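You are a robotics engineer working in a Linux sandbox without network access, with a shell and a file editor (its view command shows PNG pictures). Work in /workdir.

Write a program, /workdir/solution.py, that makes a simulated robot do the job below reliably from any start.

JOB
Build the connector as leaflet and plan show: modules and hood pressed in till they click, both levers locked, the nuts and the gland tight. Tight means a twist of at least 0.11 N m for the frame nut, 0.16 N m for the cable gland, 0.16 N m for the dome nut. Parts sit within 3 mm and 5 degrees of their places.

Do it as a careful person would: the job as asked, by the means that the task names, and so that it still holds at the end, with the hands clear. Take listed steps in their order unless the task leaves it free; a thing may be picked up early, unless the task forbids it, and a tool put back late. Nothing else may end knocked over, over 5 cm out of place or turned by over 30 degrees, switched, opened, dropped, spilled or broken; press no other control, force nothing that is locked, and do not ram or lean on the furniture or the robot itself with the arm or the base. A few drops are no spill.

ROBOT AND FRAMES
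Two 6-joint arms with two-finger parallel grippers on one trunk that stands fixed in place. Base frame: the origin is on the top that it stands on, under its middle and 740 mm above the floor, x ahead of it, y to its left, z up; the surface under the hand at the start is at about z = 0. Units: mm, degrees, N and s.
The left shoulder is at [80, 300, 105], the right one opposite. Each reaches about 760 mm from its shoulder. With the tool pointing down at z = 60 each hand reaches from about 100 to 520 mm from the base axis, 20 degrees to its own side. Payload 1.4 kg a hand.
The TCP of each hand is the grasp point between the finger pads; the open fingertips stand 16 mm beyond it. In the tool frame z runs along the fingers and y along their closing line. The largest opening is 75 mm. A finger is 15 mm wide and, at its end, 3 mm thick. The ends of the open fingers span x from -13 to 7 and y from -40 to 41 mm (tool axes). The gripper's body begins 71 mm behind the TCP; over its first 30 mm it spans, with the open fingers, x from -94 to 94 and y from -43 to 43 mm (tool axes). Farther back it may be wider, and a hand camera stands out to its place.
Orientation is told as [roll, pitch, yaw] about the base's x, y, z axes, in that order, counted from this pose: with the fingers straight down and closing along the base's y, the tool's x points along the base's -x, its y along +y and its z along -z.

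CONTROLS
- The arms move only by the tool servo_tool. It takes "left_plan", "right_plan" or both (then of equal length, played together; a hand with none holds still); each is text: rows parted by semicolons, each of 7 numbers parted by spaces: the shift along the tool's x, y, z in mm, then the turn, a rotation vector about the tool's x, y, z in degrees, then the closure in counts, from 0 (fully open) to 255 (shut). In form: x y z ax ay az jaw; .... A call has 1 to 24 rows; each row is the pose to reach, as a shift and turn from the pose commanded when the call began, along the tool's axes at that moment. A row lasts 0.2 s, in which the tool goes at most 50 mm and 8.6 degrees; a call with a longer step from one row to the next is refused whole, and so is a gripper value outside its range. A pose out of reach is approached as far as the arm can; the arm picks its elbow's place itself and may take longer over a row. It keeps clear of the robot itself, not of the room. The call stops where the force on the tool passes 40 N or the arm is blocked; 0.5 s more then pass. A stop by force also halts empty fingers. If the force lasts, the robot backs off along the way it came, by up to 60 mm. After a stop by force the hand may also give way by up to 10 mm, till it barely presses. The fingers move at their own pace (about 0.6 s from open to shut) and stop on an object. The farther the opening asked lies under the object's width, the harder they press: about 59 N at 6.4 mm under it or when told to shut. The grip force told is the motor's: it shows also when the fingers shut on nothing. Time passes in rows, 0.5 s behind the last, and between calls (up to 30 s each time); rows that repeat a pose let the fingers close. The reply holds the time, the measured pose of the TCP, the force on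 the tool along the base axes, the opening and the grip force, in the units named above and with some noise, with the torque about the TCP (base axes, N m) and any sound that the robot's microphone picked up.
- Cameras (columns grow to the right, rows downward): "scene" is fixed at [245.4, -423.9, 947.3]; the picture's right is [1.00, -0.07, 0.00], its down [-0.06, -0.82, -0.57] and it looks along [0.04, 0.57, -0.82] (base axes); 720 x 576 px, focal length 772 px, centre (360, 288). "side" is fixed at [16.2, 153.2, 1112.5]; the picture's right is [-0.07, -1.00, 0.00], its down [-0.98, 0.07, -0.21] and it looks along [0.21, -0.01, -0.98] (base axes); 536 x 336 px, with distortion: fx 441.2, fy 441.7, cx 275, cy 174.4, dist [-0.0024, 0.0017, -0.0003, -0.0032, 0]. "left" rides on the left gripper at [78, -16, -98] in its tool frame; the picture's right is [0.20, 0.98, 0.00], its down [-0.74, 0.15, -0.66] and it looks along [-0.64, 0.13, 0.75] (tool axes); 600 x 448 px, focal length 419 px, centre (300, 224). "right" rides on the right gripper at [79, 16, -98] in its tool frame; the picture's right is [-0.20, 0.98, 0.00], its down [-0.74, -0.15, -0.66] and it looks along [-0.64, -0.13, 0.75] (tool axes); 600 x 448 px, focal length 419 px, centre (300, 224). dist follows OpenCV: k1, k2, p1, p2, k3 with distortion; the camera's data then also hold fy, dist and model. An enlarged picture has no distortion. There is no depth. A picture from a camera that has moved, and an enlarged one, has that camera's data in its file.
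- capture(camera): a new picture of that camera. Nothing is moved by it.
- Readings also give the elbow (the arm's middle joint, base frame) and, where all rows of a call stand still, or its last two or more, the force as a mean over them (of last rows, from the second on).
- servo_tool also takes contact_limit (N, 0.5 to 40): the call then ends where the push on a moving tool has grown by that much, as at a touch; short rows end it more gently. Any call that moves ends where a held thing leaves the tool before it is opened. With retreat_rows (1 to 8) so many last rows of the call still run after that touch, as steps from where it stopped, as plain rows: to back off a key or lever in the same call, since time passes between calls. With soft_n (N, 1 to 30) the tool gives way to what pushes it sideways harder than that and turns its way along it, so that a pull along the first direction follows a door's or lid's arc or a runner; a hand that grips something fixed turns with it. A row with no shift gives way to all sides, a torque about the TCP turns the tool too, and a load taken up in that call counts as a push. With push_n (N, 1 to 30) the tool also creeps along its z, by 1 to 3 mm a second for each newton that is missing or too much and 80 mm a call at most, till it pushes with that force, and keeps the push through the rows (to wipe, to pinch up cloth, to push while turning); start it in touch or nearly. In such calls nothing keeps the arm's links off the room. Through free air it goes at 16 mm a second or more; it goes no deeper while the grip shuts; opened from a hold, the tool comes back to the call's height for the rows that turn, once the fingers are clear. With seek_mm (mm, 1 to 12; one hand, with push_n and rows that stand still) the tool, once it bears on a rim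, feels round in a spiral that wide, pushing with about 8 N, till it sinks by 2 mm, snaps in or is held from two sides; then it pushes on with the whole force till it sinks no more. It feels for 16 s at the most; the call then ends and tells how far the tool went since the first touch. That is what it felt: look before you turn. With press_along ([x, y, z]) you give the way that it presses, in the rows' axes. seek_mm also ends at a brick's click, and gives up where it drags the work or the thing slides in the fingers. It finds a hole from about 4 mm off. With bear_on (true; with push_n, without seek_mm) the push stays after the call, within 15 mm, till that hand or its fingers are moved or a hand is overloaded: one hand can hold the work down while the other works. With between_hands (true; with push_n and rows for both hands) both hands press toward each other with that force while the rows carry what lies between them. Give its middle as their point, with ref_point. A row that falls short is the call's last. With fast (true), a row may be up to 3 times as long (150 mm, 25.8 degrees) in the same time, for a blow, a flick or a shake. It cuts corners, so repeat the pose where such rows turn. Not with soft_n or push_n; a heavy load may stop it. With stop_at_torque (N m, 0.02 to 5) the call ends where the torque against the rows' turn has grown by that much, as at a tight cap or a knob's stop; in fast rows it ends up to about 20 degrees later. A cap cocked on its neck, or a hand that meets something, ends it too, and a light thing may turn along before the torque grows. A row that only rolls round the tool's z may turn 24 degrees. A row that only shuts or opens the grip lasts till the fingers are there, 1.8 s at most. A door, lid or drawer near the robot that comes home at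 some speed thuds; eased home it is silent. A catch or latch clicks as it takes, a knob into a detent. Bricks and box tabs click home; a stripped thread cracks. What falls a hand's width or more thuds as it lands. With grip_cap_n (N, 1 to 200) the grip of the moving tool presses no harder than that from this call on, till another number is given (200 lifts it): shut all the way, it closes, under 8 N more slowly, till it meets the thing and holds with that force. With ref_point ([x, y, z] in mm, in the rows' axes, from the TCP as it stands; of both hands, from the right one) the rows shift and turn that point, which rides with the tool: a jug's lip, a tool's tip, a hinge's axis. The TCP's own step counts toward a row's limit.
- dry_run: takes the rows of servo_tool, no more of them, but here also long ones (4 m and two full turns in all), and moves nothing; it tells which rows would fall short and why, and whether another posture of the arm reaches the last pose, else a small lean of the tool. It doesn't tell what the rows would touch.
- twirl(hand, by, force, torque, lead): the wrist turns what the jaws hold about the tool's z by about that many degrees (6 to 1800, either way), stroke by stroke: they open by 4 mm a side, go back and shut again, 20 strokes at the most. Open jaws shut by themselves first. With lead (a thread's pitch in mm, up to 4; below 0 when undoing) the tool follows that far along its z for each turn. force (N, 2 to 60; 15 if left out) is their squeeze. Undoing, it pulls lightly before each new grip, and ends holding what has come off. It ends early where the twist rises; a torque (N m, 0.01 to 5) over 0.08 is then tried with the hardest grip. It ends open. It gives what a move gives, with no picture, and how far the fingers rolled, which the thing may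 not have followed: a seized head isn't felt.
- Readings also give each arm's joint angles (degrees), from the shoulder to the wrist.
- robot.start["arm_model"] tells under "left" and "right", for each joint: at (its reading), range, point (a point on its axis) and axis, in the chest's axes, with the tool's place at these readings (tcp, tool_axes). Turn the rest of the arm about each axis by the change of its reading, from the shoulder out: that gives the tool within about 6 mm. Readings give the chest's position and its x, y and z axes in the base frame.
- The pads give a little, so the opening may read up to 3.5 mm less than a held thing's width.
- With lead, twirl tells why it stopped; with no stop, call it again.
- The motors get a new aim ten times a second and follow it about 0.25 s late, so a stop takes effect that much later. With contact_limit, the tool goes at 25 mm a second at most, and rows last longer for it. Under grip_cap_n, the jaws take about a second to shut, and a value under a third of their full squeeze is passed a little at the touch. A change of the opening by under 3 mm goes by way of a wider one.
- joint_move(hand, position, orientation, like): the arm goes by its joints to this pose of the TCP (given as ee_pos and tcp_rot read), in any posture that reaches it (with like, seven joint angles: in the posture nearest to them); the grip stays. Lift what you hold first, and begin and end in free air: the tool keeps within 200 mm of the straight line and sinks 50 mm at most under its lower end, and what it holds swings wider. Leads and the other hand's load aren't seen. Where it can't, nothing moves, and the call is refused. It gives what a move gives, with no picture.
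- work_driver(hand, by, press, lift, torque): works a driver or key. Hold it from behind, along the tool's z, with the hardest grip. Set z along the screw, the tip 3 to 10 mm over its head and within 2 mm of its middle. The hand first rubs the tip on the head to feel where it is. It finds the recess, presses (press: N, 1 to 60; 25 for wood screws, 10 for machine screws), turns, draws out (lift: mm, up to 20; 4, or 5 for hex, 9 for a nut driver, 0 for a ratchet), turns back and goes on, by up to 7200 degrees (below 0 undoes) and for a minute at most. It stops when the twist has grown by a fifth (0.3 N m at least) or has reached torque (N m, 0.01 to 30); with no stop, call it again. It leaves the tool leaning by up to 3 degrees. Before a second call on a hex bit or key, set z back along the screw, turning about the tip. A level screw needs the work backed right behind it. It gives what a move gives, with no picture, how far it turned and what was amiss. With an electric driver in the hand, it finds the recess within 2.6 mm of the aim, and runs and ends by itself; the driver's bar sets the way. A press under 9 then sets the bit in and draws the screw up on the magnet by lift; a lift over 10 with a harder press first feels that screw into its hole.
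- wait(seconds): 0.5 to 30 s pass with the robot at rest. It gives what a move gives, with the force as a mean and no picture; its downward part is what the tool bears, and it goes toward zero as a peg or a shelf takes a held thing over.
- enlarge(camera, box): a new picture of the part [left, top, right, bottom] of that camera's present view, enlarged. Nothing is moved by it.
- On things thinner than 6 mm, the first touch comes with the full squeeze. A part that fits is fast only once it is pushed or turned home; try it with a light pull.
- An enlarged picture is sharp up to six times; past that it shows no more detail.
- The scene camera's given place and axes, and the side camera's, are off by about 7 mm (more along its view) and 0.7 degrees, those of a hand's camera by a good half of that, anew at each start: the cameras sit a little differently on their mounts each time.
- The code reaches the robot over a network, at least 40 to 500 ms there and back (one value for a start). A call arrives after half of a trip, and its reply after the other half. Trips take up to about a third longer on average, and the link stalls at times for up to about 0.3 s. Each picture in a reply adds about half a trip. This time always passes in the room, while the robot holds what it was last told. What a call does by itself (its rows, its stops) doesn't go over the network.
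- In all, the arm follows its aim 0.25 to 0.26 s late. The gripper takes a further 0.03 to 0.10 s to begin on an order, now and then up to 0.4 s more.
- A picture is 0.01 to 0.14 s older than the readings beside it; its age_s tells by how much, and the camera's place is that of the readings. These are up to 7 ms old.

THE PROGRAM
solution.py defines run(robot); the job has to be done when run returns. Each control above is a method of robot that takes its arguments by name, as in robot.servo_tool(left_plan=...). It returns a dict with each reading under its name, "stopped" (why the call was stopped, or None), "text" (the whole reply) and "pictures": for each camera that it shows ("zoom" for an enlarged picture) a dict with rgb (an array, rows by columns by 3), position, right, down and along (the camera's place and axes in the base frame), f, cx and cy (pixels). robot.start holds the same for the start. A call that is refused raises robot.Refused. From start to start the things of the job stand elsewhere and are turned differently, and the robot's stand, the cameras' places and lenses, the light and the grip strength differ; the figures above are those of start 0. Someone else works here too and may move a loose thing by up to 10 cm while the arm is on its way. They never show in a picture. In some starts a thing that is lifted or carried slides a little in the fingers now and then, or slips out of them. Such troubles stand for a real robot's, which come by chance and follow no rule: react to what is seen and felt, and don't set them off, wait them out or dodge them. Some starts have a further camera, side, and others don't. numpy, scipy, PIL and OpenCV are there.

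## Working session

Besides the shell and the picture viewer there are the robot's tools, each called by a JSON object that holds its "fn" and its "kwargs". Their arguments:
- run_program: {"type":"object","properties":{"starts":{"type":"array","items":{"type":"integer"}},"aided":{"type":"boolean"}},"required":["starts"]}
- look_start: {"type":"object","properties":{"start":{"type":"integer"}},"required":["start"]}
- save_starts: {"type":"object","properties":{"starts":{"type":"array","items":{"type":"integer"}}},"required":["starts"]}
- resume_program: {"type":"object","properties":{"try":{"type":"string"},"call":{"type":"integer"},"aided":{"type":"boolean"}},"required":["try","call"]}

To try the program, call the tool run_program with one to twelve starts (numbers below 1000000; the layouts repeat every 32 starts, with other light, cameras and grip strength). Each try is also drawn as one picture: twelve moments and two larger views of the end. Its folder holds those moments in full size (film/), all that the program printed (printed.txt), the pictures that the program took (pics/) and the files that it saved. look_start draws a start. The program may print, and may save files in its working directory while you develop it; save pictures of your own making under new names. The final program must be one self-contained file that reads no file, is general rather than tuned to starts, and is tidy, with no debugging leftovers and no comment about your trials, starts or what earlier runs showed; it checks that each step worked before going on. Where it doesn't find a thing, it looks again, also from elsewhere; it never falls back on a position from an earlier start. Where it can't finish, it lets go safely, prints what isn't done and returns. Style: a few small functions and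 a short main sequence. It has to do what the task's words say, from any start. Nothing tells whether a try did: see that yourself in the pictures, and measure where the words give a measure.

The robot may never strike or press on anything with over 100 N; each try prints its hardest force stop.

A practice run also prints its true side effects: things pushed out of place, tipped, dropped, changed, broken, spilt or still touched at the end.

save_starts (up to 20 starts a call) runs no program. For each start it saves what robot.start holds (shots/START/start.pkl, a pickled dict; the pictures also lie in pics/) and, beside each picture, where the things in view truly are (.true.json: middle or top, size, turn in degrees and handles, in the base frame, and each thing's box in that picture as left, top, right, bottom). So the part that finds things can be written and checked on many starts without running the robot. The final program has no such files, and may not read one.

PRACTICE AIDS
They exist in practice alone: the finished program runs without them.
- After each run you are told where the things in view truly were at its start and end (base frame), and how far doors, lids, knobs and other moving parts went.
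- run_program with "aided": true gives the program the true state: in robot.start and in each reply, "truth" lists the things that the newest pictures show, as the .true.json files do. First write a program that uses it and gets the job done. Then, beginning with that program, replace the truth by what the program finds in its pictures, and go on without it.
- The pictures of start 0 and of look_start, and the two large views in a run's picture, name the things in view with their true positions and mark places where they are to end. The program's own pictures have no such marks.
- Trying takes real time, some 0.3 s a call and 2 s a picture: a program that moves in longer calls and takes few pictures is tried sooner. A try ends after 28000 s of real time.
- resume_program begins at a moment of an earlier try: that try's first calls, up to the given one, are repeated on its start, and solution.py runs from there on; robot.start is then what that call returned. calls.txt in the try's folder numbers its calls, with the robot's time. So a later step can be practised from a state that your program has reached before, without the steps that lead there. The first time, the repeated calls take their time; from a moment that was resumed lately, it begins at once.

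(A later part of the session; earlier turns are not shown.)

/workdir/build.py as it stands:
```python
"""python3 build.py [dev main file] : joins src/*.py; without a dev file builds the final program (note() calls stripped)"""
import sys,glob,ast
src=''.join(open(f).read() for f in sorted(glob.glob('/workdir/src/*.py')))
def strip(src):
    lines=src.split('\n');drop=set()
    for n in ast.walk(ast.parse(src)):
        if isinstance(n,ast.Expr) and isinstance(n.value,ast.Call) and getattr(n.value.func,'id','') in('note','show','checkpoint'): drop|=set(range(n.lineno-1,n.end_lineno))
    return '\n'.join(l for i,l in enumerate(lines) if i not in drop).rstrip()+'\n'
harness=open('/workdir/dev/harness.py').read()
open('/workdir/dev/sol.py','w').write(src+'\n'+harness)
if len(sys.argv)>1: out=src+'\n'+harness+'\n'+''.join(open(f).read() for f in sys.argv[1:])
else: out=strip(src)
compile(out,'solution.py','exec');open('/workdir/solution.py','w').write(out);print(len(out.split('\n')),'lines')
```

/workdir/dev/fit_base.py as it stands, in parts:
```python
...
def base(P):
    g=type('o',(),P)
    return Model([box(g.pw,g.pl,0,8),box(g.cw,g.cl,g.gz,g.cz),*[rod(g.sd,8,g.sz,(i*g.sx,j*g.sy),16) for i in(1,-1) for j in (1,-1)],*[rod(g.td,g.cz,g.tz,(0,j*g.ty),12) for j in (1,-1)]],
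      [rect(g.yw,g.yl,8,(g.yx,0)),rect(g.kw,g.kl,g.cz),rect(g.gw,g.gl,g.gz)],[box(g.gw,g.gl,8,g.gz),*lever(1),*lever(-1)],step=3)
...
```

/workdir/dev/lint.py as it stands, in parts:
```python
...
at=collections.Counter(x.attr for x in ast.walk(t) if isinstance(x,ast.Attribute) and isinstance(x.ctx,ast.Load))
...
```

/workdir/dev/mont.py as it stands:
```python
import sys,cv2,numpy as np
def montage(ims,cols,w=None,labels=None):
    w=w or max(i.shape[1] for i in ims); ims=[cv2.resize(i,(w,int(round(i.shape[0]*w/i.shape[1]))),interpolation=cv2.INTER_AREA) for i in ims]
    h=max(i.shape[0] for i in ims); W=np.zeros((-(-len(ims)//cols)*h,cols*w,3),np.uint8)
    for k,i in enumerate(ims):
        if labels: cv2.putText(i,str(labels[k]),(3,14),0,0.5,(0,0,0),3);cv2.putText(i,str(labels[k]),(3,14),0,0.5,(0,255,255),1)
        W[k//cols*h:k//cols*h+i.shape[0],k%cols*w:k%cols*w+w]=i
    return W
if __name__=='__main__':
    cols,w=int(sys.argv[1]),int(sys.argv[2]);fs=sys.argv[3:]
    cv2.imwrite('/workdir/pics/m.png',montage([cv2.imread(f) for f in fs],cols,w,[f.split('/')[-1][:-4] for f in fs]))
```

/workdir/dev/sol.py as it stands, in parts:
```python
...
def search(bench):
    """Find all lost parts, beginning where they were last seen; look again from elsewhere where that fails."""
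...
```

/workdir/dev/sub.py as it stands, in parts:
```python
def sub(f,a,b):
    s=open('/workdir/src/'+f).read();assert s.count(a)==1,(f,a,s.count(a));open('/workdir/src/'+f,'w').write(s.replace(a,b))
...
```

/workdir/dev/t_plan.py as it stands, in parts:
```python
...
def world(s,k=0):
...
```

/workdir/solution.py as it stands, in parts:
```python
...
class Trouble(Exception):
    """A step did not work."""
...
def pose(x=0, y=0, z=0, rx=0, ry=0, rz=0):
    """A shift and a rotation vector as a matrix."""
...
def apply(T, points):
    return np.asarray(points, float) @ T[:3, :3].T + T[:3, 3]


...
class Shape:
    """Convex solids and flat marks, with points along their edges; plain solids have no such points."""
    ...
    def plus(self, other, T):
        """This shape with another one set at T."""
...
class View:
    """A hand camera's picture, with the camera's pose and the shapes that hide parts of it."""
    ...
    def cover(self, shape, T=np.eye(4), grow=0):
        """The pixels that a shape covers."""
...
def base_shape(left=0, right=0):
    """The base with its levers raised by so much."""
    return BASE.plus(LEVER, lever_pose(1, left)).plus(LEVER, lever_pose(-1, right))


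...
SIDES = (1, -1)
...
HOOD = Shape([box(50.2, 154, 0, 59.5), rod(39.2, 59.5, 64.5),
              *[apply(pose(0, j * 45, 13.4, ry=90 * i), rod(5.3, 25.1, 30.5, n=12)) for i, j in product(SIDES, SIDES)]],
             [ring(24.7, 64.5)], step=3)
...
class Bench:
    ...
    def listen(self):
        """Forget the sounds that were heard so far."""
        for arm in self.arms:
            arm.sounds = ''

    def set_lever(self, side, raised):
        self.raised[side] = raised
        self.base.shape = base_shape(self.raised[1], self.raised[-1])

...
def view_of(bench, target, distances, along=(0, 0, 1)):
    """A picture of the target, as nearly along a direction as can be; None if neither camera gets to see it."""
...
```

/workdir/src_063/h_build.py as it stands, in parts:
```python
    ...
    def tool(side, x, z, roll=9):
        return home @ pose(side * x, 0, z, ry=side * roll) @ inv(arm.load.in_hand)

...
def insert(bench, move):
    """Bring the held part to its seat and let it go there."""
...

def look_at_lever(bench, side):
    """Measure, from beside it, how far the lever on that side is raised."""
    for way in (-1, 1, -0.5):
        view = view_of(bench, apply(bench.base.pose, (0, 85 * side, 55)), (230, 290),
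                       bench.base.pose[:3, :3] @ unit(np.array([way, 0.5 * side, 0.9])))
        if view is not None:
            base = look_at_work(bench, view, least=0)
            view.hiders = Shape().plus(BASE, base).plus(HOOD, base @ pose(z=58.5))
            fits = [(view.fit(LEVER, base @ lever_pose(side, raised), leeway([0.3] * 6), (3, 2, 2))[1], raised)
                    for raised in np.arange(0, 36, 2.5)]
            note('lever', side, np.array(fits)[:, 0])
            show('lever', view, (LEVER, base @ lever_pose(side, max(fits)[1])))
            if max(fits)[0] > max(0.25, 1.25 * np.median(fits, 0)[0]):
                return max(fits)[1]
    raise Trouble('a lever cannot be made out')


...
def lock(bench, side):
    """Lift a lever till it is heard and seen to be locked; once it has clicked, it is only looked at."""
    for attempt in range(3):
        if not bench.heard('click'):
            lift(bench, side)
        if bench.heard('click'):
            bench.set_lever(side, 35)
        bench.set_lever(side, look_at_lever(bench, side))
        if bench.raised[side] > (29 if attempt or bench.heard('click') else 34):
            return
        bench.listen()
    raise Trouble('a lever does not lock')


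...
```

```bash
cd /workdir && python3 - <<'E'
import sys
sys.path.insert(0,'dev')
from sub import *
sub('h_build.py','''    """Measure, from beside it, how far the lever on that side is raised."""
    for way in (-1, 1, -0.5):
        view = view_of(bench, apply(bench.base.pose, (0, 85 * side, 55)), (230, 290),''','''    """Measure, from beside it, how far the lever on that side is raised; unclear pictures change nothing."""
    for way in (-1, 1, -0.5):
        view = view_of(bench, apply(bench.base.pose, (32 * np.sign(way), 85 * side, 55)), (230, 290),''')
sub('h_build.py','''                return max(fits)[1]
    raise Trouble('a lever cannot be made out')
''','''                return bench.set_lever(side, max(fits)[1])
''')
sub('h_build.py','''    """Lift a lever till it is heard and seen to be locked; once it has clicked, it is only looked at."""''',
'''    """Lift a lever till it clicks, and again where it is then seen to be short of its catch."""''')
sub('h_build.py','''        bench.set_lever(side, look_at_lever(bench, side))
''','''        look_at_lever(bench, side)
''')
E
python3 build.py && python3 dev/lint.py && sed -n '/^def look_at_lever/,/^def lift/p;/^def lock/,/^# ---/p' solution.py
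cat > dev/t_lock.py <<'E'
# the final file's lock() with a stand-in arm and a real picture, to run every line of it
import sys;sys.path.insert(0,'/workdir/dev')
from t_plan import *
import json
b=world(1,0)
for p in b.parts:
    if p.name=='hood': p.seat=pose(z=58.5);p.pose=b.base.pose@p.seat
    elif p.name not in('gland','bung','dome nut'): p.pose=None
def fake_lift(bench,side): print('lift',side);bench.arms[0].sounds+='a click'
sol.lift=fake_lift
for a in b.arms:
    def follow(c,*x,a=a,**k): a.q=a.aim=np.array(c[-1]);return True
    def look(a=a):
        img=np.full((448,600,3),90,np.uint8);pic=dict(a.lens,rgb=img);v=View(pic,a.tool()@a.mount)
        sh=base_shape(TRUE,TRUE).plus(HOOD,pose(z=58.5));rng=np.random.default_rng(1)
        for so in sorted(sh.solids,key=lambda so:-norm(apply(b.base.pose,so).mean(0)-v.eye)): img[v.cover(Shape(plain=[so]),b.base.pose)]=rng.integers(0,255,3)
        v=View(pic,a.tool()@a.mount);v.arm,v.q,v.tool=a,a.q,a.tool();print('look');return v
    a.follow,a.look=follow,look
TRUE=35
for side in SIDES: b.listen();sol.lock(b,side);print(b.raised)
E
python3 dev/t_lock.py; cp solution.py dev/final_065.py; rm -rf src_065; cp -r src src_065
```

```text
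1993 lines
[(42, 'way'), (32, 'take'), (30, 'calibrate'), (28, 'lift'), (23, 'fit'), (23, 'examine')]
def look_at_lever(bench, side):
    """Measure, from beside it, how far the lever on that side is raised; unclear pictures change nothing."""
    for way in (-1, 1, -0.5):
        view = view_of(bench, apply(bench.base.pose, (32 * np.sign(way), 85 * side, 55)), (230, 290),
                       bench.base.pose[:3, :3] @ unit(np.array([way, 0.5 * side, 0.9])))
        if view is not None:
            base = look_at_work(bench, view, least=0)
            view.hiders = Shape().plus(BASE, base).plus(HOOD, base @ pose(z=58.5))
            fits = [(view.fit(LEVER, base @ lever_pose(side, raised), leeway([0.3] * 6), (3, 2, 2))[1], raised)
                    for raised in np.arange(0, 36, 2.5)]
            if max(fits)[0] > max(0.25, 1.25 * np.median(fits, 0)[0]):
                return bench.set_lever(side, max(fits)[1])


def lift(bench, side):
def lock(bench, side):
    """Lift a lever till it clicks, and again where it is then seen to be short of its catch."""
    for attempt in range(3):
        if not bench.heard('click'):
            lift(bench, side)
        if bench.heard('click'):
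            bench.set_lever(side, 35)
        look_at_lever(bench, side)
        if bench.raised[side] > (29 if attempt or bench.heard('click') else 34):
            return
        bench.listen()
    raise Trouble('a lever does not lock')


# ---------------------------------------------------------------- the job
lift 1
look
{1: np.float64(35.0), -1: 0}
lift -1
look
{1: np.float64(35.0), -1: np.float64(35.0)}
```

{"fn": "run_program", "kwargs": {"starts": [256,261,267,271,275,285]}}

```text
start 256: the program ran to its end; ended at 1707 s after 1086 calls; force stops 0; side effects: none; picture: runs/065_start256/film.png
truly, at the start (base frame, mm): module frame middle [271.0, 336.0, 11.0], turned -34.0 degrees; sealing bung middle [361.0, -91.0, 20.0], turned 99.0 degrees; frame nut middle [398.0, 579.0, 13.0], turned 142.0 degrees; frame nut middle [213.0, 476.0, 13.0], turned 178.0 degrees; power module middle [146.0, 21.0, 18.0], turned 179.0 degrees; air module middle [290.0, 4.0, 22.0], turned 175.0 degrees; signal module middle [388.0, 23.0, 18.0], turned 109.0 degrees; signal module middle [409.0, -208.0, 18.0], turned -29.0 degrees; air module middle [414.0, -101.0, 18.0], turned -96.0 degrees; power module middle [356.0, 88.0, 16.0], turned -6.0 degrees; connector hood middle [410.0, 281.0, 33.0], turned -93.0 degrees; cable gland middle [391.0, 83.0, 16.0], turned -78.0 degrees; dome nut middle [184.0, -231.0, 11.0], turned -156.0 degrees; left locking lever middle [283.0, 229.0, 41.0], turned to 35.0 degrees (shut 0.0, open 35.0); leaflet middle [593.0, 297.0, 133.0], turned -89.0 degrees; module holder middle [263.0, -115.0, 9.0], turned -90.0 degrees
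truly, at the end (base frame, mm): module frame middle [283.0, 140.0, 67.0], turned -90.0 degrees; sealing bung middle [283.0, 140.0, 145.0], turned 98.0 degrees; frame nut middle [283.0, 76.0, 83.0], turned 12.0 degrees; frame nut middle [283.0, 204.0, 83.0], turned 44.0 degrees; power module middle [283.0, 183.0, 78.0], turned -89.0 degrees; air module middle [283.0, 166.0, 78.0], turned 90.0 degrees; signal module middle [283.0, 149.0, 78.0], turned 90.0 degrees; signal module middle [283.0, 132.0, 78.0], turned 91.0 degrees; air module middle [283.0, 115.0, 78.0], turned -90.0 degrees; power module middle [283.0, 98.0, 78.0], turned -90.0 degrees; connector hood middle [283.0, 140.0, 91.0], turned 90.0 degrees; cable gland middle [283.0, 140.0, 131.0], turned -31.0 degrees; dome nut middle [283.0, 140.0, 146.0], turned -62.0 degrees; leaflet middle [593.0, 297.0, 133.0], turned -89.0 degrees
truly, parts that move: left locking lever turns from 0 (shut) to 35 (open) degrees: 35 at the start, -0 to 35 on the way, 0 at the end; right locking lever turns from 0 (shut) to 35 (open) degrees: 35 at the start, -0 to 35 on the way, 0 at the end
The connector is built.

start 261: the program ran to its end; ended at 1504 s after 997 calls; force stops 0; side effects: none; picture: runs/065_start261/film.png
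truly, at the start (base frame, mm): module frame middle [410.0, 402.0, 11.0], turned -175.0 degrees; sealing bung middle [407.0, -292.0, 20.0], turned 56.0 degrees; frame nut middle [217.0, 235.0, 13.0], turned 15.0 degrees; frame nut middle [464.0, 283.0, 13.0], turned 128.0 degrees; power module middle [406.0, -139.0, 18.0], turned -97.0 degrees; air module middle [187.0, -228.0, 18.0], turned 148.0 degrees; signal module middle [342.0, -315.0, 18.0], turned -99.0 degrees; signal module middle [404.0, 37.0, 18.0], turned 159.0 degrees; air module middle [434.0, -370.0, 18.0], turned 22.0 degrees; power module middle [133.0, -47.0, 18.0], turned -11.0 degrees; connector hood middle [335.0, 212.0, 33.0], turned -159.0 degrees; cable gland middle [390.0, -26.0, 16.0], turned 84.0 degrees; dome nut middle [357.0, -215.0, 11.0], turned -93.0 degrees; module holder middle [263.0, -265.0, 9.0], turned -90.0 degrees; module plan middle [567.0, -249.0, 89.0], turned -93.0 degrees; right locking lever middle [283.0, -99.0, 41.0], turned to 35.0 degrees (shut 0.0, open 35.0)
truly, at the end (base frame, mm): module frame middle [283.0, -10.0, 67.0], turned 90.0 degrees; sealing bung middle [283.0, -10.0, 145.0], turned 118.0 degrees; frame nut middle [283.0, 54.0, 83.0], turned -137.0 degrees; frame nut middle [283.0, -73.0, 83.0], turned 0.0 degrees; signal module middle [283.0, -2.0, 78.0], turned -90.0 degrees; signal module middle [283.0, -19.0, 78.0], turned -90.0 degrees; air module middle [283.0, 15.0, 78.0], turned 90.0 degrees; power module middle [283.0, -53.0, 78.0], turned -90.0 degrees; connector hood middle [283.0, -10.0, 91.0], turned 90.0 degrees; cable gland middle [283.0, -10.0, 131.0], turned 61.0 degrees; dome nut middle [283.0, -10.0, 146.0], turned -93.0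 degrees
truly, parts that move: right locking lever turns from 0 (shut) to 35 (open) degrees: 35 at the start, -0 to 35 on the way, -0 at the end; left locking lever turns from 0 (shut) to 35 (open) degrees: 35 at the start, -0 to 35 on the way, 0 at the end
Trouble: the dome nut is not where it was
The connector is built.

start 267: the program ran to its end; ended at 1866 s after 1115 calls; force stops 0; side effects: none; picture: runs/065_start267/film.png
truly, at the start (base frame, mm): module frame middle [199.0, 206.0, 11.0], turned 144.0 degrees; sealing bung middle [200.0, -312.0, 20.0], turned 84.0 degrees; frame nut middle [400.0, 163.0, 13.0], turned -43.0 degrees; frame nut middle [277.0, 103.0, 13.0], turned 45.0 degrees; power module middle [317.0, -274.0, 18.0], turned -177.0 degrees; air module middle [327.0, -445.0, 18.0], turned 30.0 degrees; signal module middle [422.0, -378.0, 18.0], turned 169.0 degrees; signal module middle [422.0, -525.0, 18.0], turned 67.0 degrees; air module middle [200.0, -105.0, 18.0], turned -139.0 degrees; power module middle [362.0, -147.0, 7.0], turned 135.0 degrees; connector hood middle [384.0, 28.0, 33.0], turned -73.0 degrees; cable gland middle [137.0, -35.0, 16.0], turned -126.0 degrees; dome nut middle [379.0, -269.0, 11.0], turned 105.0 degrees; right locking lever middle [283.0, -199.0, 41.0], turned to 35.0 degrees (shut 0.0, open 35.0); module holder middle [263.0, -365.0, 9.0], turned -90.0 degrees; module plan middle [576.0, -398.0, 89.0], turned -80.0 degrees
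truly, at the end (base frame, mm): module frame middle [283.0, -110.0, 67.0], turned 90.0 degrees; sealing bung middle [283.0, -110.0, 145.0], turned 163.0 degrees; frame nut middle [283.0, -173.0, 83.0], turned 161.0 degrees; frame nut middle [283.0, -46.0, 83.0], turned -35.0 degrees; power module middle [283.0, -152.0, 78.0], turned -90.0 degrees; air module middle [283.0, -84.0, 78.0], turned 90.0 degrees; signal module middle [283.0, -118.0, 78.0], turned -90.0 degrees; signal module middle [283.0, -101.0, 78.0], turned -90.0 degrees; air module middle [283.0, -135.0, 78.0], turned -91.0 degrees; power module middle [283.0, -67.0, 78.0], turned -90.0 degrees; connector hood middle [283.0, -110.0, 91.0], turned -90.0 degrees; cable gland middle [283.0, -110.0, 131.0], turned 180.0 degrees; dome nut middle [283.0, -110.0, 146.0], turned 98.0 degrees
truly, parts that move: right locking lever turns from 0 (shut) to 35 (open) degrees: 35 at the start, 0.1 to 35 on the way, 0.1 at the end; left locking lever turns from 0 (shut) to 35 (open) degrees: 35 at the start, 0.2 to 35 on the way, 0.2 at the end
The connector is built.

start 271: the program ran to its end; ended at 1577 s after 1093 calls; force stops 0; side effects: none; picture: runs/065_start271/film.png
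truly, at the start (base frame, mm): module frame middle [110.0, -125.0, 11.0], turned 173.0 degrees; sealing bung middle [594.0, -306.0, 20.0], turned 111.0 degrees; frame nut middle [-2.0, -95.0, 13.0], turned -16.0 degrees; frame nut middle [182.0, 7.0, 13.0], turned -175.0 degrees; power module middle [351.0, -404.0, 18.0], turned -20.0 degrees; air module middle [594.0, -363.0, 18.0], turned -134.0 degrees; signal module middle [704.0, -379.0, 18.0], turned 58.0 degrees; signal module middle [241.0, -236.0, 7.0], turned -75.0 degrees; air module middle [556.0, -329.0, 18.0], turned -114.0 degrees; power module middle [323.0, -356.0, 18.0], turned -125.0 degrees; connector hood middle [344.0, -62.0, 33.0], turned -24.0 degrees; cable gland middle [309.0, -444.0, 16.0], turned -164.0 degrees; dome nut middle [312.0, -538.0, 11.0], turned 11.0 degrees; leaflet middle [484.0, 77.0, 133.0], turned -44.0 degrees; module holder middle [515.0, -426.0, 9.0], turned -45.0 degrees; right locking lever middle [411.0, -294.0, 41.0], turned to 35.0 degrees (shut 0.0, open 35.0)
truly, at the end (base frame, mm): module frame middle [348.0, -231.0, 67.0], turned 135.0 degrees; sealing bung middle [349.0, -231.0, 145.0], turned 110.0 degrees; frame nut middle [394.0, -276.0, 83.0], turned -6.0 degrees; frame nut middle [304.0, -186.0, 83.0], turned 89.0 degrees; air module middle [330.0, -213.0, 78.0], turned -45.0 degrees; signal module middle [354.0, -237.0, 78.0], turned -45.0 degrees; signal module middle [342.0, -225.0, 78.0], turned 135.0 degrees; air module middle [366.0, -249.0, 78.0], turned 135.0 degrees; power module middle [378.0, -261.0, 78.0], turned 134.0 degrees; connector hood middle [349.0, -231.0, 91.0], turned -45.0 degrees; cable gland middle [349.0, -231.0,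 131.0], turned -133.0 degrees; dome nut middle [349.0, -231.0, 146.0], turned 51.0 degrees; right locking lever middle [406.0, -289.0, 66.0], turned to 0.0 degrees (shut 0.0, open 35.0)
truly, parts that move: right locking lever turns from 0 (shut) to 35 (open) degrees: 35 at the start, -0 to 35 on the way, 0 at the end; left locking lever turns from 0 (shut) to 35 (open) degrees: 35 at the start, -0 to 35 on the way, 0 at the end
The connector is built.

start 275: the program ran to its end; ended at 1221 s after 640 calls; force stops 0; side effects: none; picture: runs/065_start275/film.png
truly, at the start (base frame, mm): module frame middle [249.0, 567.0, 11.0], turned -110.0 degrees; sealing bung middle [438.0, 186.0, 20.0], turned 170.0 degrees; frame nut middle [279.0, 677.0, 13.0], turned 45.0 degrees; frame nut middle [132.0, 429.0, 13.0], turned -37.0 degrees; power module middle [76.0, 32.0, 18.0], turned 12.0 degrees; air module middle [432.0, 260.0, 18.0], turned 174.0 degrees; signal module middle [298.0, -141.0, 18.0], turned 49.0 degrees; signal module middle [148.0, 250.0, 18.0], turned 61.0 degrees; air module middle [387.0, -116.0, 18.0], turned -140.0 degrees; power module middle [195.0, 177.0, 18.0], turned 70.0 degrees; connector hood middle [375.0, 522.0, 33.0], turned -82.0 degrees; cable gland middle [434.0, 392.0, 16.0], turned 2.0 degrees; dome nut middle [420.0, 19.0, 11.0], turned -104.0 degrees; left locking lever middle [283.0, 379.0, 41.0], turned to 35.0 degrees (shut 0.0, open 35.0); right locking lever middle [283.0, 201.0, 41.0], turned to 35.0 degrees (shut 0.0, open 35.0); leaflet middle [590.0, 459.0, 133.0], turned -93.0 degrees
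truly, at the end (base frame, mm): module frame middle [283.0, 290.0, 67.0], turned 90.0 degrees; sealing bung middle [438.0, 186.0, 20.0], turned 170.0 degrees; frame nut middle [283.0, 227.0, 83.0], turned -77.0 degrees; frame nut middle [283.0, 354.0, 83.0], turned -154.0 degrees; power module middle [76.0, 32.0, 18.0], turned 12.0 degrees; air module middle [283.0, 315.0, 78.0], turned 90.0 degrees; signal module middle [298.0, -141.0, 18.0], turned 49.0 degrees; signal module middle [148.0, 250.0, 18.0], turned 61.0 degrees; air module middle [387.0, -116.0, 18.0], turned -140.0 degrees; power module middle [283.0, 332.0, 78.0], turned -90.0 degrees; connector hood middle [375.0, 522.0, 33.0], turned -82.0 degrees; cable gland middle [434.0, 392.0, 16.0], turned 2.0 degrees; dome nut middle [420.0, 19.0, 11.0], turned -104.0 degrees
truly, parts that move: left locking lever turns from 0 (shut) to 35 (open) degrees: 35 at the start, 35 to 35 on the way, 35 at the end; right locking lever turns from 0 (shut) to 35 (open) degrees: 35 at the start, 35 to 35 on the way, 35 at the end
Trouble: the frame nut is not where it was
Trouble: no free way for the left arm
Trouble: no free way for the left arm
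Trouble: no free way for the left arm
Trouble: no free way for the left arm
Trouble: no free way for the left arm
Trouble: no free way for the left arm
Trouble: no free way for the left arm
Not done, as no free way for the left arm: module C, module D, module E, module F, hood, left lever, right lever, gland, bung, dome nut.

start 285: the program ran to its end; ended at 1762 s after 1083 calls; force stops 0; side effects: none; picture: runs/065_start285/film.png
truly, at the start (base frame, mm): module frame middle [72.0, 140.0, 11.0], turned -102.0 degrees; sealing bung middle [339.0, -468.0, 20.0], turned 84.0 degrees; frame nut middle [151.0, 301.0, 13.0], turned -28.0 degrees; frame nut middle [233.0, 314.0, 13.0], turned -53.0 degrees; power module middle [451.0, -353.0, 18.0], turned -43.0 degrees; air module middle [412.0, -221.0, 18.0], turned 41.0 degrees; signal module middle [81.0, -58.0, 18.0], turned 34.0 degrees; signal module middle [201.0, -438.0, 18.0], turned -49.0 degrees; air module middle [437.0, -76.0, 18.0], turned 153.0 degrees; power module middle [402.0, -11.0, 18.0], turned 147.0 degrees; connector hood middle [344.0, 262.0, 33.0], turned -24.0 degrees; cable gland middle [141.0, -65.0, 16.0], turned -2.0 degrees; dome nut middle [396.0, -147.0, 11.0], turned 15.0 degrees; module holder middle [263.0, -265.0, 9.0], turned -90.0 degrees; module plan middle [585.0, -292.0, 89.0], turned -91.0 degrees; leaflet middle [584.0, 143.0, 133.0], turned -86.0 degrees
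truly, at the end (base frame, mm): module frame middle [283.0, -10.0, 67.0], turned -90.0 degrees; sealing bung middle [283.0, -10.0, 145.0], turned 170.0 degrees; frame nut middle [283.0, 54.0, 83.0], turned -88.0 degrees; frame nut middle [283.0, -73.0, 83.0], turned 152.0 degrees; power module middle [283.0, 32.0, 78.0], turned 90.0 degrees; air module middle [283.0, 15.0, 78.0], turned 90.0 degrees; signal module middle [283.0, -19.0, 78.0], turned 90.0 degrees; signal module middle [283.0, -2.0, 78.0], turned 90.0 degrees; air module middle [283.0, -36.0, 78.0], turned -90.0 degrees; power module middle [283.0, -53.0, 78.0], turned -90.0 degrees; connector hood middle [283.0, -10.0, 91.0], turned -90.0 degrees; cable gland middle [283.0, -10.0, 131.0], turned 31.0 degrees; dome nut middle [283.0, -10.0, 146.0], turned 39.0 degrees
truly, parts that move: right locking lever turns from 0 (shut) to 35 (open) degrees: 35 at the start, 0 to 35 on the way, 0 at the end; left locking lever turns from 0 (shut) to 35 (open) degrees: 35 at the start, -0 to 35 on the way, 0 at the end
Trouble: the left arm was stopped on its way
The connector is built.
```

```bash
cd /workdir; tail -45 runs/065_start275/calls.txt | awk '{printf "%s %s %s; ", $1,$2,$4}'; echo; ls runs/065_start275/pics/*.png | tail -12; python3 dev/mont.py 4 400 $(ls runs/065_start275/pics/*.png | tail -8)
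```

```text
596 1143.7 servo_tool; 597 1147.0 servo_tool; 598 1148.1 joint_move; 599 1149.3 joint_move; 600 1150.4 servo_tool; 601 1151.6 joint_move; 602 1152.7 joint_move; 603 1153.8 servo_tool; 604 1155.0 joint_move; 605 1156.1 joint_move; 606 1157.8 servo_tool; 607 1163.8 servo_tool; 608 1166.5 servo_tool; 609 1167.7 joint_move; 610 1168.8 joint_move; 611 1170.0 servo_tool; 612 1171.1 joint_move; 613 1172.2 joint_move; 614 1173.4 servo_tool; 615 1174.6 joint_move; 616 1175.7 joint_move; 617 1177.4 servo_tool; 618 1183.3 servo_tool; 619 1186.7 servo_tool; 620 1187.8 joint_move; 621 1188.9 joint_move; 622 1190.1 servo_tool; 623 1191.2 joint_move; 624 1192.4 joint_move; 625 1193.5 servo_tool; 626 1194.7 joint_move; 627 1195.8 joint_move; 628 1197.6 servo_tool; 629 1203.6 servo_tool; 630 1205.8 servo_tool; 631 1206.9 joint_move; 632 1208.0 joint_move; 633 1209.2 servo_tool; 634 1210.3 joint_move; 635 1211.5 joint_move; 636 1212.6 servo_tool; 637 1213.8 joint_move; 638 1214.9 joint_move; 639 1219.3 servo_tool; 640 1220.4 servo_tool; 
runs/065_start275/pics/524_zoom.png
runs/065_start275/pics/527_zoom.png
runs/065_start275/pics/539_zoom.png
runs/065_start275/pics/542_left.png
runs/065_start275/pics/555_zoom.png
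runs/065_start275/pics/560_zoom.png
runs/065_start275/pics/570_zoom.png
runs/065_start275/pics/583_left.png
runs/065_start275/pics/585_left.png
runs/065_start275/pics/599_zoom.png
runs/065_start275/pics/603_zoom.png
runs/065_start275/pics/617_zoom.png
```

View /workdir/runs/065_start275/film.png

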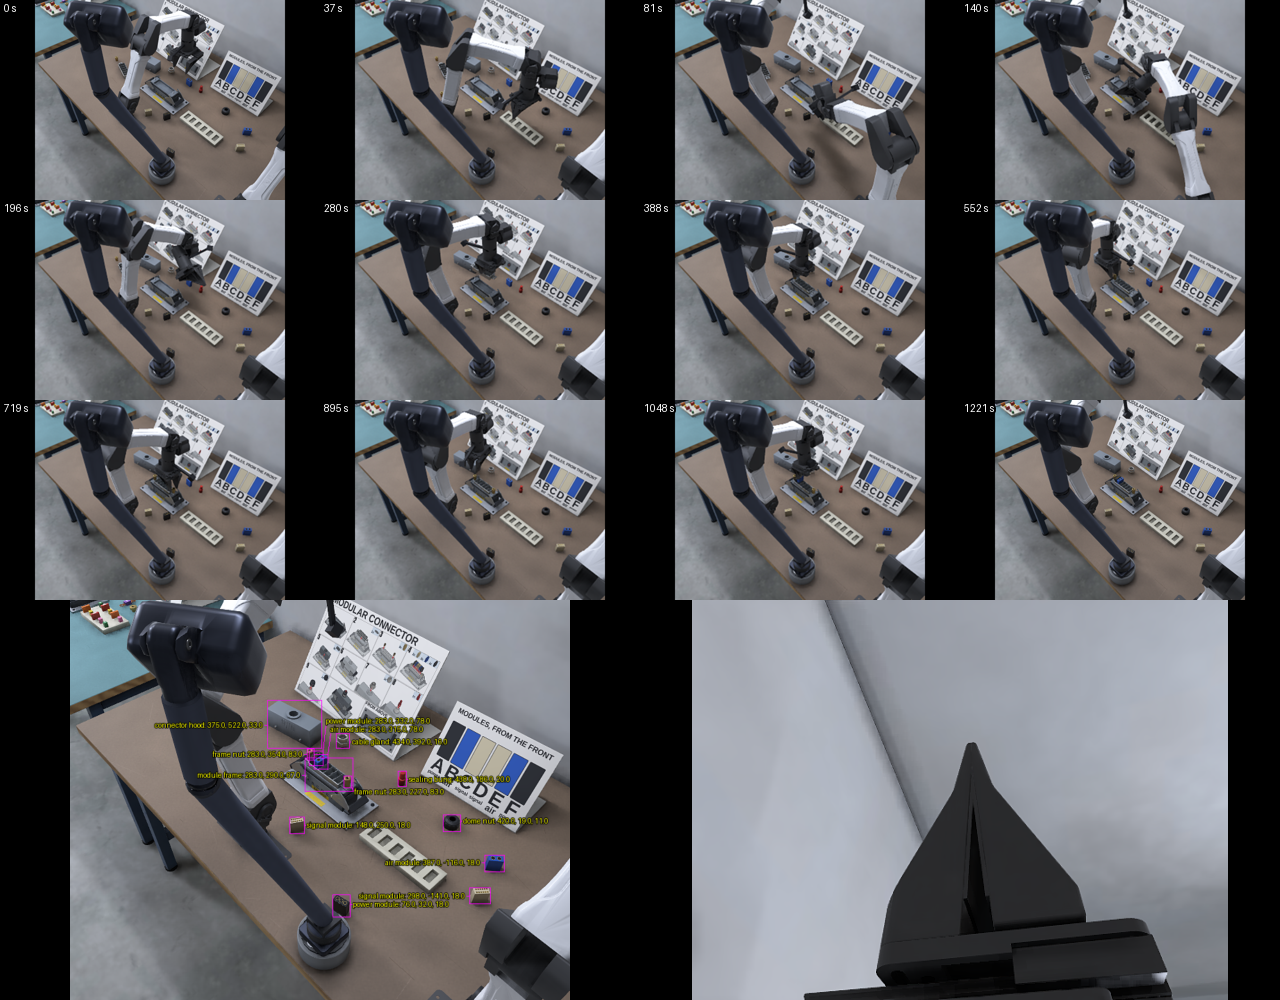

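```bash
cd /workdir && cat dev/m_full.py; sed -n 1,80p dev/harness.py; grep -h "move signal" runs/060_start211/dbg.txt runs/05*_start179/dbg.txt; timeout 100 python3 dev/t_plan.py "[(19,k) for k in range(6)]"
```

```text
_run=run
def run(robot):
    robot=begin(robot)
    try: _run(robot)
    except Exception: traceback.print_exc(file=sys.stdout)
    print('calls',robot.n,'clock',robot.clock,'cpu %.0f'%time.process_time())
# ==== dev harness
import sys, pickle, time, io, os, traceback
sys.path.insert(0,'/workdir/dev')
from logr import Log
DEV={'out':None,'robot':None,'n':0}
def _fmt(a):
    if isinstance(a,(float,np.floating)): return '%.2f'%a
    if isinstance(a,np.ndarray): return '['+' '.join(('%.2f'%v if abs(v)<10 else '%.1f'%v) for v in a.ravel())+']'
    return str(a)
def note(*a):
    print(('#%d '%DEV['robot'].n if DEV['robot'] else '')+' '.join(_fmt(x) for x in a),file=DEV['out'] or sys.stdout,flush=True)
def draw(view,items,k=1):
    im=cv2.resize(view.rgb[:,:,::-1],None,fx=k,fy=k,interpolation=cv2.INTER_CUBIC)
    for i,(shape,T) in enumerate(items):
        if T is None: continue
        for u in view.samples(view.edges(shape,T),T)[1]: cv2.circle(im,tuple(((u+.5)*k*16-8).astype(int).tolist()),10,((0,255,0),(255,0,255),(0,255,255))[i%3],-1,cv2.LINE_AA,4)
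    return im
def show(name,view,*items):
    if DEV['robot']:
        cv2.imwrite('s%04d_%s.jpg'%(DEV['robot'].n,name),draw(view,items))
        with open('views.pkl','ab') as f: pickle.dump(dict(n=DEV['robot'].n,name=name,png=cv2.imencode('.png',view.rgb)[1],f=view.f,c=view.centre,camera=view.camera,tool=view.tool,q=view.q,opening=view.arm.opening,hand=view.arm.name,poses=[T for _,T in items]),f)
def saved_views(run):
    f=open(f'/workdir/runs/{run}/views.pkl','rb')
    while True:
        try: d=pickle.load(f)
        except EOFError: return
        yield d
def as_view(d):
    v=View(dict(rgb=cv2.imdecode(d['png'],1),f=d['f'],cx=d['c'][0]+.5,cy=d['c'][1]+.5),d['camera']);v.tool=d['tool'];v.q=d['q'];v.arm=type('A',(),dict(opening=d['opening'],name=d['hand']))
    v.free=~v.cover(finger_shape(round(d['opening'])),v.tool,3);return v
class _P(pickle.Pickler):
    def persistent_id(s,o):
        if o is DEV['robot']: return 'robot'
        if isinstance(o,dict) and 'pictures' in o: return 'none'
        if isinstance(o,(Shape,)) or type(o).__name__=='Kind':
            for k,v in globals().items():
                if v is o: return 'G'+k
            for k,v in KINDS.items():
                if v is o: return 'K'+k
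        if isinstance(o,type) and o.__name__ in globals() and globals()[o.__name__] is o and o.__module__==Arm.__module__: return 'G'+o.__name__
class _U(pickle.Unpickler):
    def persistent_load(s,k): return DEV['robot'] if k=='robot' else None if k=='none' else KINDS[k[1:]] if k[0]=='K' else KINDS[k[1:].lower()+' module'].shape if k[1:] in('POWER','AIR','SIGNAL') else globals()[k[1:]]
def checkpoint(name,bench):
    if DEV['robot']:
        with open('ck_%s.pkl'%name,'wb') as f: _P(f).dump(bench)
        note('CHECKPOINT',name,'clock',DEV['robot'].clock,'cpu',time.process_time())
def restore(path):
    b=_U(open(path,"rb")).load();b.shunned=[];b.barred=getattr(b,"barred",[])
    return b
def begin(robot,n=0):
    robot=Log(robot);robot.n=n;DEV.update(out=open('dbg.txt','w'),robot=robot);return robot
NAMES={'module frame':'frame','connector hood':'hood','cable gland':'gland','sealing bung':'bung'}
def start_no(): return int(os.getcwd().split('start')[-1].split('_')[0])
def true_base(lay):
    from ortho import BY
    return pose(348.5,-231,rz=45) if lay==15 else pose(283,-10 if lay==26 else BY[lay])
def from_truth(bench,lay):
    TR=pickle.load(open('/workdir/truth_all.pkl','rb'))[lay];W=bench.base.pose@inv(true_base(lay))
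    bench.fixtures=[t for t in bench.fixtures if t.name!='unsurveyed']
    for t in TR:
        n=NAMES.get(t['name'],t['name'])
        if n in KINDS: bench.parts.append(Part(KINDS[n],W@pose(*t['centre'][:2],t['foot_top_z'][0],rz=t['yaw']-90*(n in('frame','hood')))))
        if n in('leaflet','module plan'): bench.fixtures.append(Thing(n,LEAFLET if n=='leaflet' else PLAN,W@pose(*t['centre'][:2],rz=t['yaw']+90)@pose(-t['size'][1]/2)))
def resume(robot,path,n):
    robot=begin(robot,n);bench=restore(path)
    for a in bench.arms:
        if a.name+'_ee_pos' in robot.start: a.read(robot.start)
        if a.name+'_ee_pos' in robot.start: a.anchor()
    return robot,bench
def extras(r):
    d={k:(v[:110] if isinstance(v,str) else v) for k,v in r.items() if not any(k.startswith(x) for x in('left_','right_','chest','text','pictures','truth','left joints','right joints','stopped in','clock','arm_model','head')) and v is not None}
    w=DEV.get('watch')
    if w and 'truth' in r: d['T']=[(*map(int,t['centre']),*((t['now'],) if 'now' in t else (int(t['yaw']),t['tilt']))) for t in r['truth'] if any(n in t['name'] for n in w) and t['centre'][2]>30]
    return d
def offline(run,ck):
    R=type('R',(),dict(n=0,Refused=Exception));DEV['robot']=R;b=restore(f'/workdir/runs/{run}/ck_{ck}.pkl');DEV['robot']=None;return b
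def why(bench,arm,q,opening=None):
    hand,links=arm.balls(q,opening);balls=np.vstack([hand,links[6:]-(0,0,0,8)]);out=[]
    for n,s,T in [('mast',MAST,np.eye(4))]+[(t.name,t.shape,t.pose) for t in bench.fixtures+bench.parts if t.pose is not None]:
        d=Shape().plus(s,T).distance(balls[:,:3])-balls[:,3];out.append((round(d.min(),1),n,int(d.argmin())-len(hand)))
#547 move signal module True signal module left (30.6, 40.6) 26.99 -0.22 27.00 [289.5 292.8 71.0]
#555 move signal module True signal module left (30.6, 40.6) 26.97 -0.76 27.00 [289.5 292.8 71.0]
#563 move signal module True signal module left (30.6, 40.6) 26.84 -0.45 27.00 [289.5 292.8 71.0]
#571 move signal module True signal module left (30.6, 40.6) 26.97 -1.48 27.00 [289.5 292.8 71.0]
#577 move signal module True signal module left (30.6, 35.6) 9.13 -1.07 9.00 [289.5 292.8 71.0]
#582 move signal module False signal module right (30.6, 47.6) 32.81 16.00 27.00 [391.3 132.3 0.00]
#588 move signal module False signal module left (30.6, 47.6) 17.68 12.17 9.00 [408.7 251.9 0.00]
#610 move signal module True signal module left (30.6, 40.6) 0.00 82.00 0.00 [289.5 292.8 71.0]
#655 move signal module True signal module left (30.6, 40.6) 8.30 82.00 9.00 [289.1 275.8 71.0]
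19 1 se:l23/18w14[T][g0]>l 10s
19 0 se:l17/9[T][g7]>l 10s
19 3 se:l17/9[T][g-2]>l 9s
19 2 se:l18/18[g0] 10s
19 4 se:l18/18[g-1] 10s
19 5 se:l31/27[T][g4]>l 13s
```

```bash
cd /workdir && python3 - <<'E'
import glob,re
for f in sorted(glob.glob('runs/0[56]*/dbg.txt')):
    L=[l for l in open(f) if ' drive ' not in l]
    for i,l in enumerate(L):
        m=re.search(r'move (.*) (True|False) .* (left|right) (\(.*\)) (\S+) (\S+) (\S+) \[',l)
        if m and float(m[6])<9:
            nx=next((x for x in L[i+1:] if any(k in x for k in('not permitted','gripped','TROUBLE',' move '))),'')
            print(f[5:17],m[1][:8],m[2][0],m[3][0],m[4],m[5],'g',m[6],'->',nx.strip()[:40])
E
grep -n "" runs/060_start211/dbg.txt | awk -F'[#: ]' '$3>=540 && $3<=600' | cut -c1-150 | head -70
```

```text
060_start189 frame T l (36.7, 46.7) 7.56 g 4.29 -> #141 gripped 36.60 36.70 [0.94 -0.14 1.0
060_start189 frame T l (36.7, 46.7) 1.23 g 6.05 -> #172 not permitted 1.96
060_start211 signal m T l (30.6, 40.6) 26.99 g -0.22 -> #551 TROUBLE the signal module is not wh
060_start211 signal m T l (30.6, 40.6) 26.97 g -0.76 -> #559 TROUBLE the signal module is not wh
060_start211 signal m T l (30.6, 40.6) 26.84 g -0.45 -> #567 TROUBLE the signal module is not wh
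060_start211 signal m T l (30.6, 40.6) 26.97 g -1.48 -> #577 not permitted 1.76
060_start211 signal m T l (30.6, 35.6) 9.13 g -1.07 -> #582 not permitted -0.60
060_start216 signal m F r (14, 24) 9.52 g 7.89 -> #579 gripped 13.40 14 [0.56 -0.96 0.54 0
062_start195 frame nu T r (16, 26) 36.00 g -1.36 -> #555 gripped 14.60 16 [-0.09 -0.17 -0.17
702:#540 drive 24 {} [264.6 312.6 162.1] [0.20 -1.50 -1.10] 50.20 {}
703:#541 drive 1 {} [265.6 313.1 162.6] [-0.20 -1.00 -0.80] 50.20 {}
704:#542 work 0.51 [0.38 0.77 0.28 0.03 0.09 -0.08]
705:#542 end air module 0.91 1.00 0.89
706:#542 seated air module 0.93 [-0.78 -0.19 12.1 0.40 -0.75 0.72] 0.78
707:#543 drive 1 {} [265.5 313.5 162.4] [0.60 -1.10 -0.70] 13.80 {}
708:#544 drive 2 {} [280.2 313.7 126.4] [1.70 1.30 0.40] 13.80 {}
709:#545 drive 8 {} [280.2 314.6 109.4] [1.50 0.10 18.0] 13.90 {'heard': 'snap'}
710:#545 pressed [-1.01 -0.41 0.78 -0.55 -0.31 -0.19] [1.50 0.10 18.0] snap
711:#546 drive 3 {} [280.8 311.6 125.6] [3.50 2.40 2.60] 13.80 {}
712:#547 drive 2 {} [265.1 313.5 161.0] [-1.40 -0.60 -3.20] 13.80 {}
713:#547 CHECKPOINT 07 clock 1020.40 cpu 74.54
714:#547 move signal module True signal module left (30.6, 40.6) 26.99 -0.22 27.00 [289.5 292.8 71.0]
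715:#548 drive 1 {} [265.0 313.8 160.9] [0.20 0.10 0.40] 66.90 {}
716:#549 drive 24 {} [160.2 226.6 135.1] [-0.30 -2.80 1.60] 66.90 {}
717:#550 drive 10 {} [146.8 230.5 88.0] [0.30 -0.50 0.90] 66.90 {}
718:#551 end signal module 0.99 1.00 0.67
719:#551 part signal module 0.32 [0.30 -0.94 1.17 0.91 -0.10 0.00]
720:#551 TROUBLE the signal module is not where it was
721:#552 drive 22 {} [409.0 300.4 501.6] [-2.50 -1.50 -5.40] 66.90 {}
722:#553 drive 20 {} [139.0 212.9 150.5] [-2.00 -5.30 -1.20] 0.00 {}
723:#555 end signal module 0.95 1.00 0.98
724:#555 identify ['signal module'] [153.2 249.1 19.6] -> 1.10 signal module 1.00 [152.7 248.6 0.82]
725:#555 move signal module True signal module left (30.6, 40.6) 26.97 -0.76 27.00 [289.5 292.8 71.0]
726:#556 drive 19 {} [412.0 -298.3 501.6] [-0.10 1.70 -4.00] 0.00 {}
727:#557 drive 1 {} [408.8 300.5 502.1] [-0.40 -1.00 -2.00] 66.90 {}
728:#558 drive 22 {} [146.3 228.9 85.7] [1.00 -2.10 0.10] 66.90 {}
729:#559 end signal module 0.99 1.00 0.60
730:#559 part signal module 0.26 [0.59 -1.20 2.06 0.70 -0.05 -0.42]
731:#559 TROUBLE the signal module is not where it was
732:#560 drive 22 {} [411.1 299.6 501.6] [1.20 1.20 5.00] 66.90 {}
733:#561 drive 21 {} [199.4 195.8 200.5] [1.90 1.30 1.20] 0.00 {}
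734:#563 end signal module 0.95 1.00 0.99
735:#563 identify ['signal module'] [152.8 248.5 18.7] -> 1.11 signal module 1.00 [153.2 248.4 1.25]
736:#563 move signal module True signal module left (30.6, 40.6) 26.84 -0.45 27.00 [289.5 292.8 71.0]
737:#564 drive 21 {} [410.5 -299.4 502.7] [2.70 -0.80 4.10] 0.00 {}
738:#565 drive 1 {} [411.1 300.3 501.5] [0.30 0.00 0.70] 66.90 {}
739:#566 drive 22 {} [146.7 228.1 86.0] [1.50 -3.00 0.30] 66.90 {}
740:#567 end signal module 0.99 1.00 0.64
741:#567 part signal module 0.29 [0.26 -0.71 1.56 0.86 -0.14 -0.38]
742:#567 TROUBLE the signal module is not where it was
743:#568 drive 22 {} [409.0 299.3 499.7] [-0.40 -0.70 -1.80] 66.90 {}
744:#569 drive 20 {} [137.9 210.9 152.1] [-0.40 -2.60 -0.20] 0.00 {}
745:#571 end signal module 0.95 1.00 0.98
746:#571 identify ['signal module'] [153.2 248.4 19.2] -> 1.12 signal module 1.00 [152.7 248.6 0.27]
747:#571 move signal module True signal module left (30.6, 40.6) 26.97 -1.48 27.00 [289.5 292.8 71.0]
748:#572 drive 19 {} [411.2 -300.6 500.9] [-0.20 0.10 -4.00] 0.00 {}
749:#573 drive 1 {} [408.9 299.3 499.9] [0.10 0.00 -0.20] 66.90 {}
750:#574 drive 22 {} [145.0 229.4 86.0] [1.00 -2.00 0.60] 66.90 {}
751:#575 end signal module 0.99 1.00 0.68
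752:#575 part signal module 0.35 [0.41 -1.05 2.63 0.95 -0.10 -0.34]
753:#576 drive 1 {} [145.1 229.9 85.8] [-0.60 -0.80 0.40] 40.80 {}
754:#577 not permitted 1.76
755:#577 move signal module True signal module left (30.6, 35.6) 9.13 -1.07 9.00 [289.5 292.8 71.0]
756:#578 drive 1 {} [145.1 230.0 85.7] [0.40 0.90 -0.40] 67.00 {}
757:#579 drive 7 {} [155.1 244.4 95.7] [1.50 1.10 -0.80] 67.00 {}
758:#580 end signal module 0.94 1.00 0.98
759:#580 part signal module 0.87 [1.57 0.86 -1.17 0.63 -1.47 -0.16]
760:#581 drive 1 {} [154.7 244.9 95.7] [0.80 -0.60 1.70] 35.90 {}
761:#582 not permitted -0.60
762:#582 move signal module False signal module right (30.6, 47.6) 32.81 16.00 27.00 [391.3 132.3 0.00]
763:#583 drive 21 {} [408.0 303.8 504.9] [2.10 -0.70 4.90] 35.90 {}
764:#584 drive 1 {} [410.3 -301.2 501.4] [-0.80 -0.60 -0.80] 66.30 {}
765:#585 drive 21 {} [144.6 229.8 90.7] [1.10 3.40 1.10] 66.30 {}
766:#586 end signal module 0.59 1.00 0.98
767:#586 part signal module 0.79 [-1.52 0.04 -0.59 -1.78 0.96 0.38]
768:#587 drive 1 {} [145.2 230.1 89.4] [-0.20 -3.00 -1.00] 47.20 {}
769:#588 not permitted 14.58
770:#588 move signal module False signal module left (30.6, 47.6) 17.68 12.17 9.00 [408.7 251.9 0.00]
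771:#589 drive 21 {} [410.3 -298.9 503.3] [-0.40 0.80 -2.20] 47.20 {}
```

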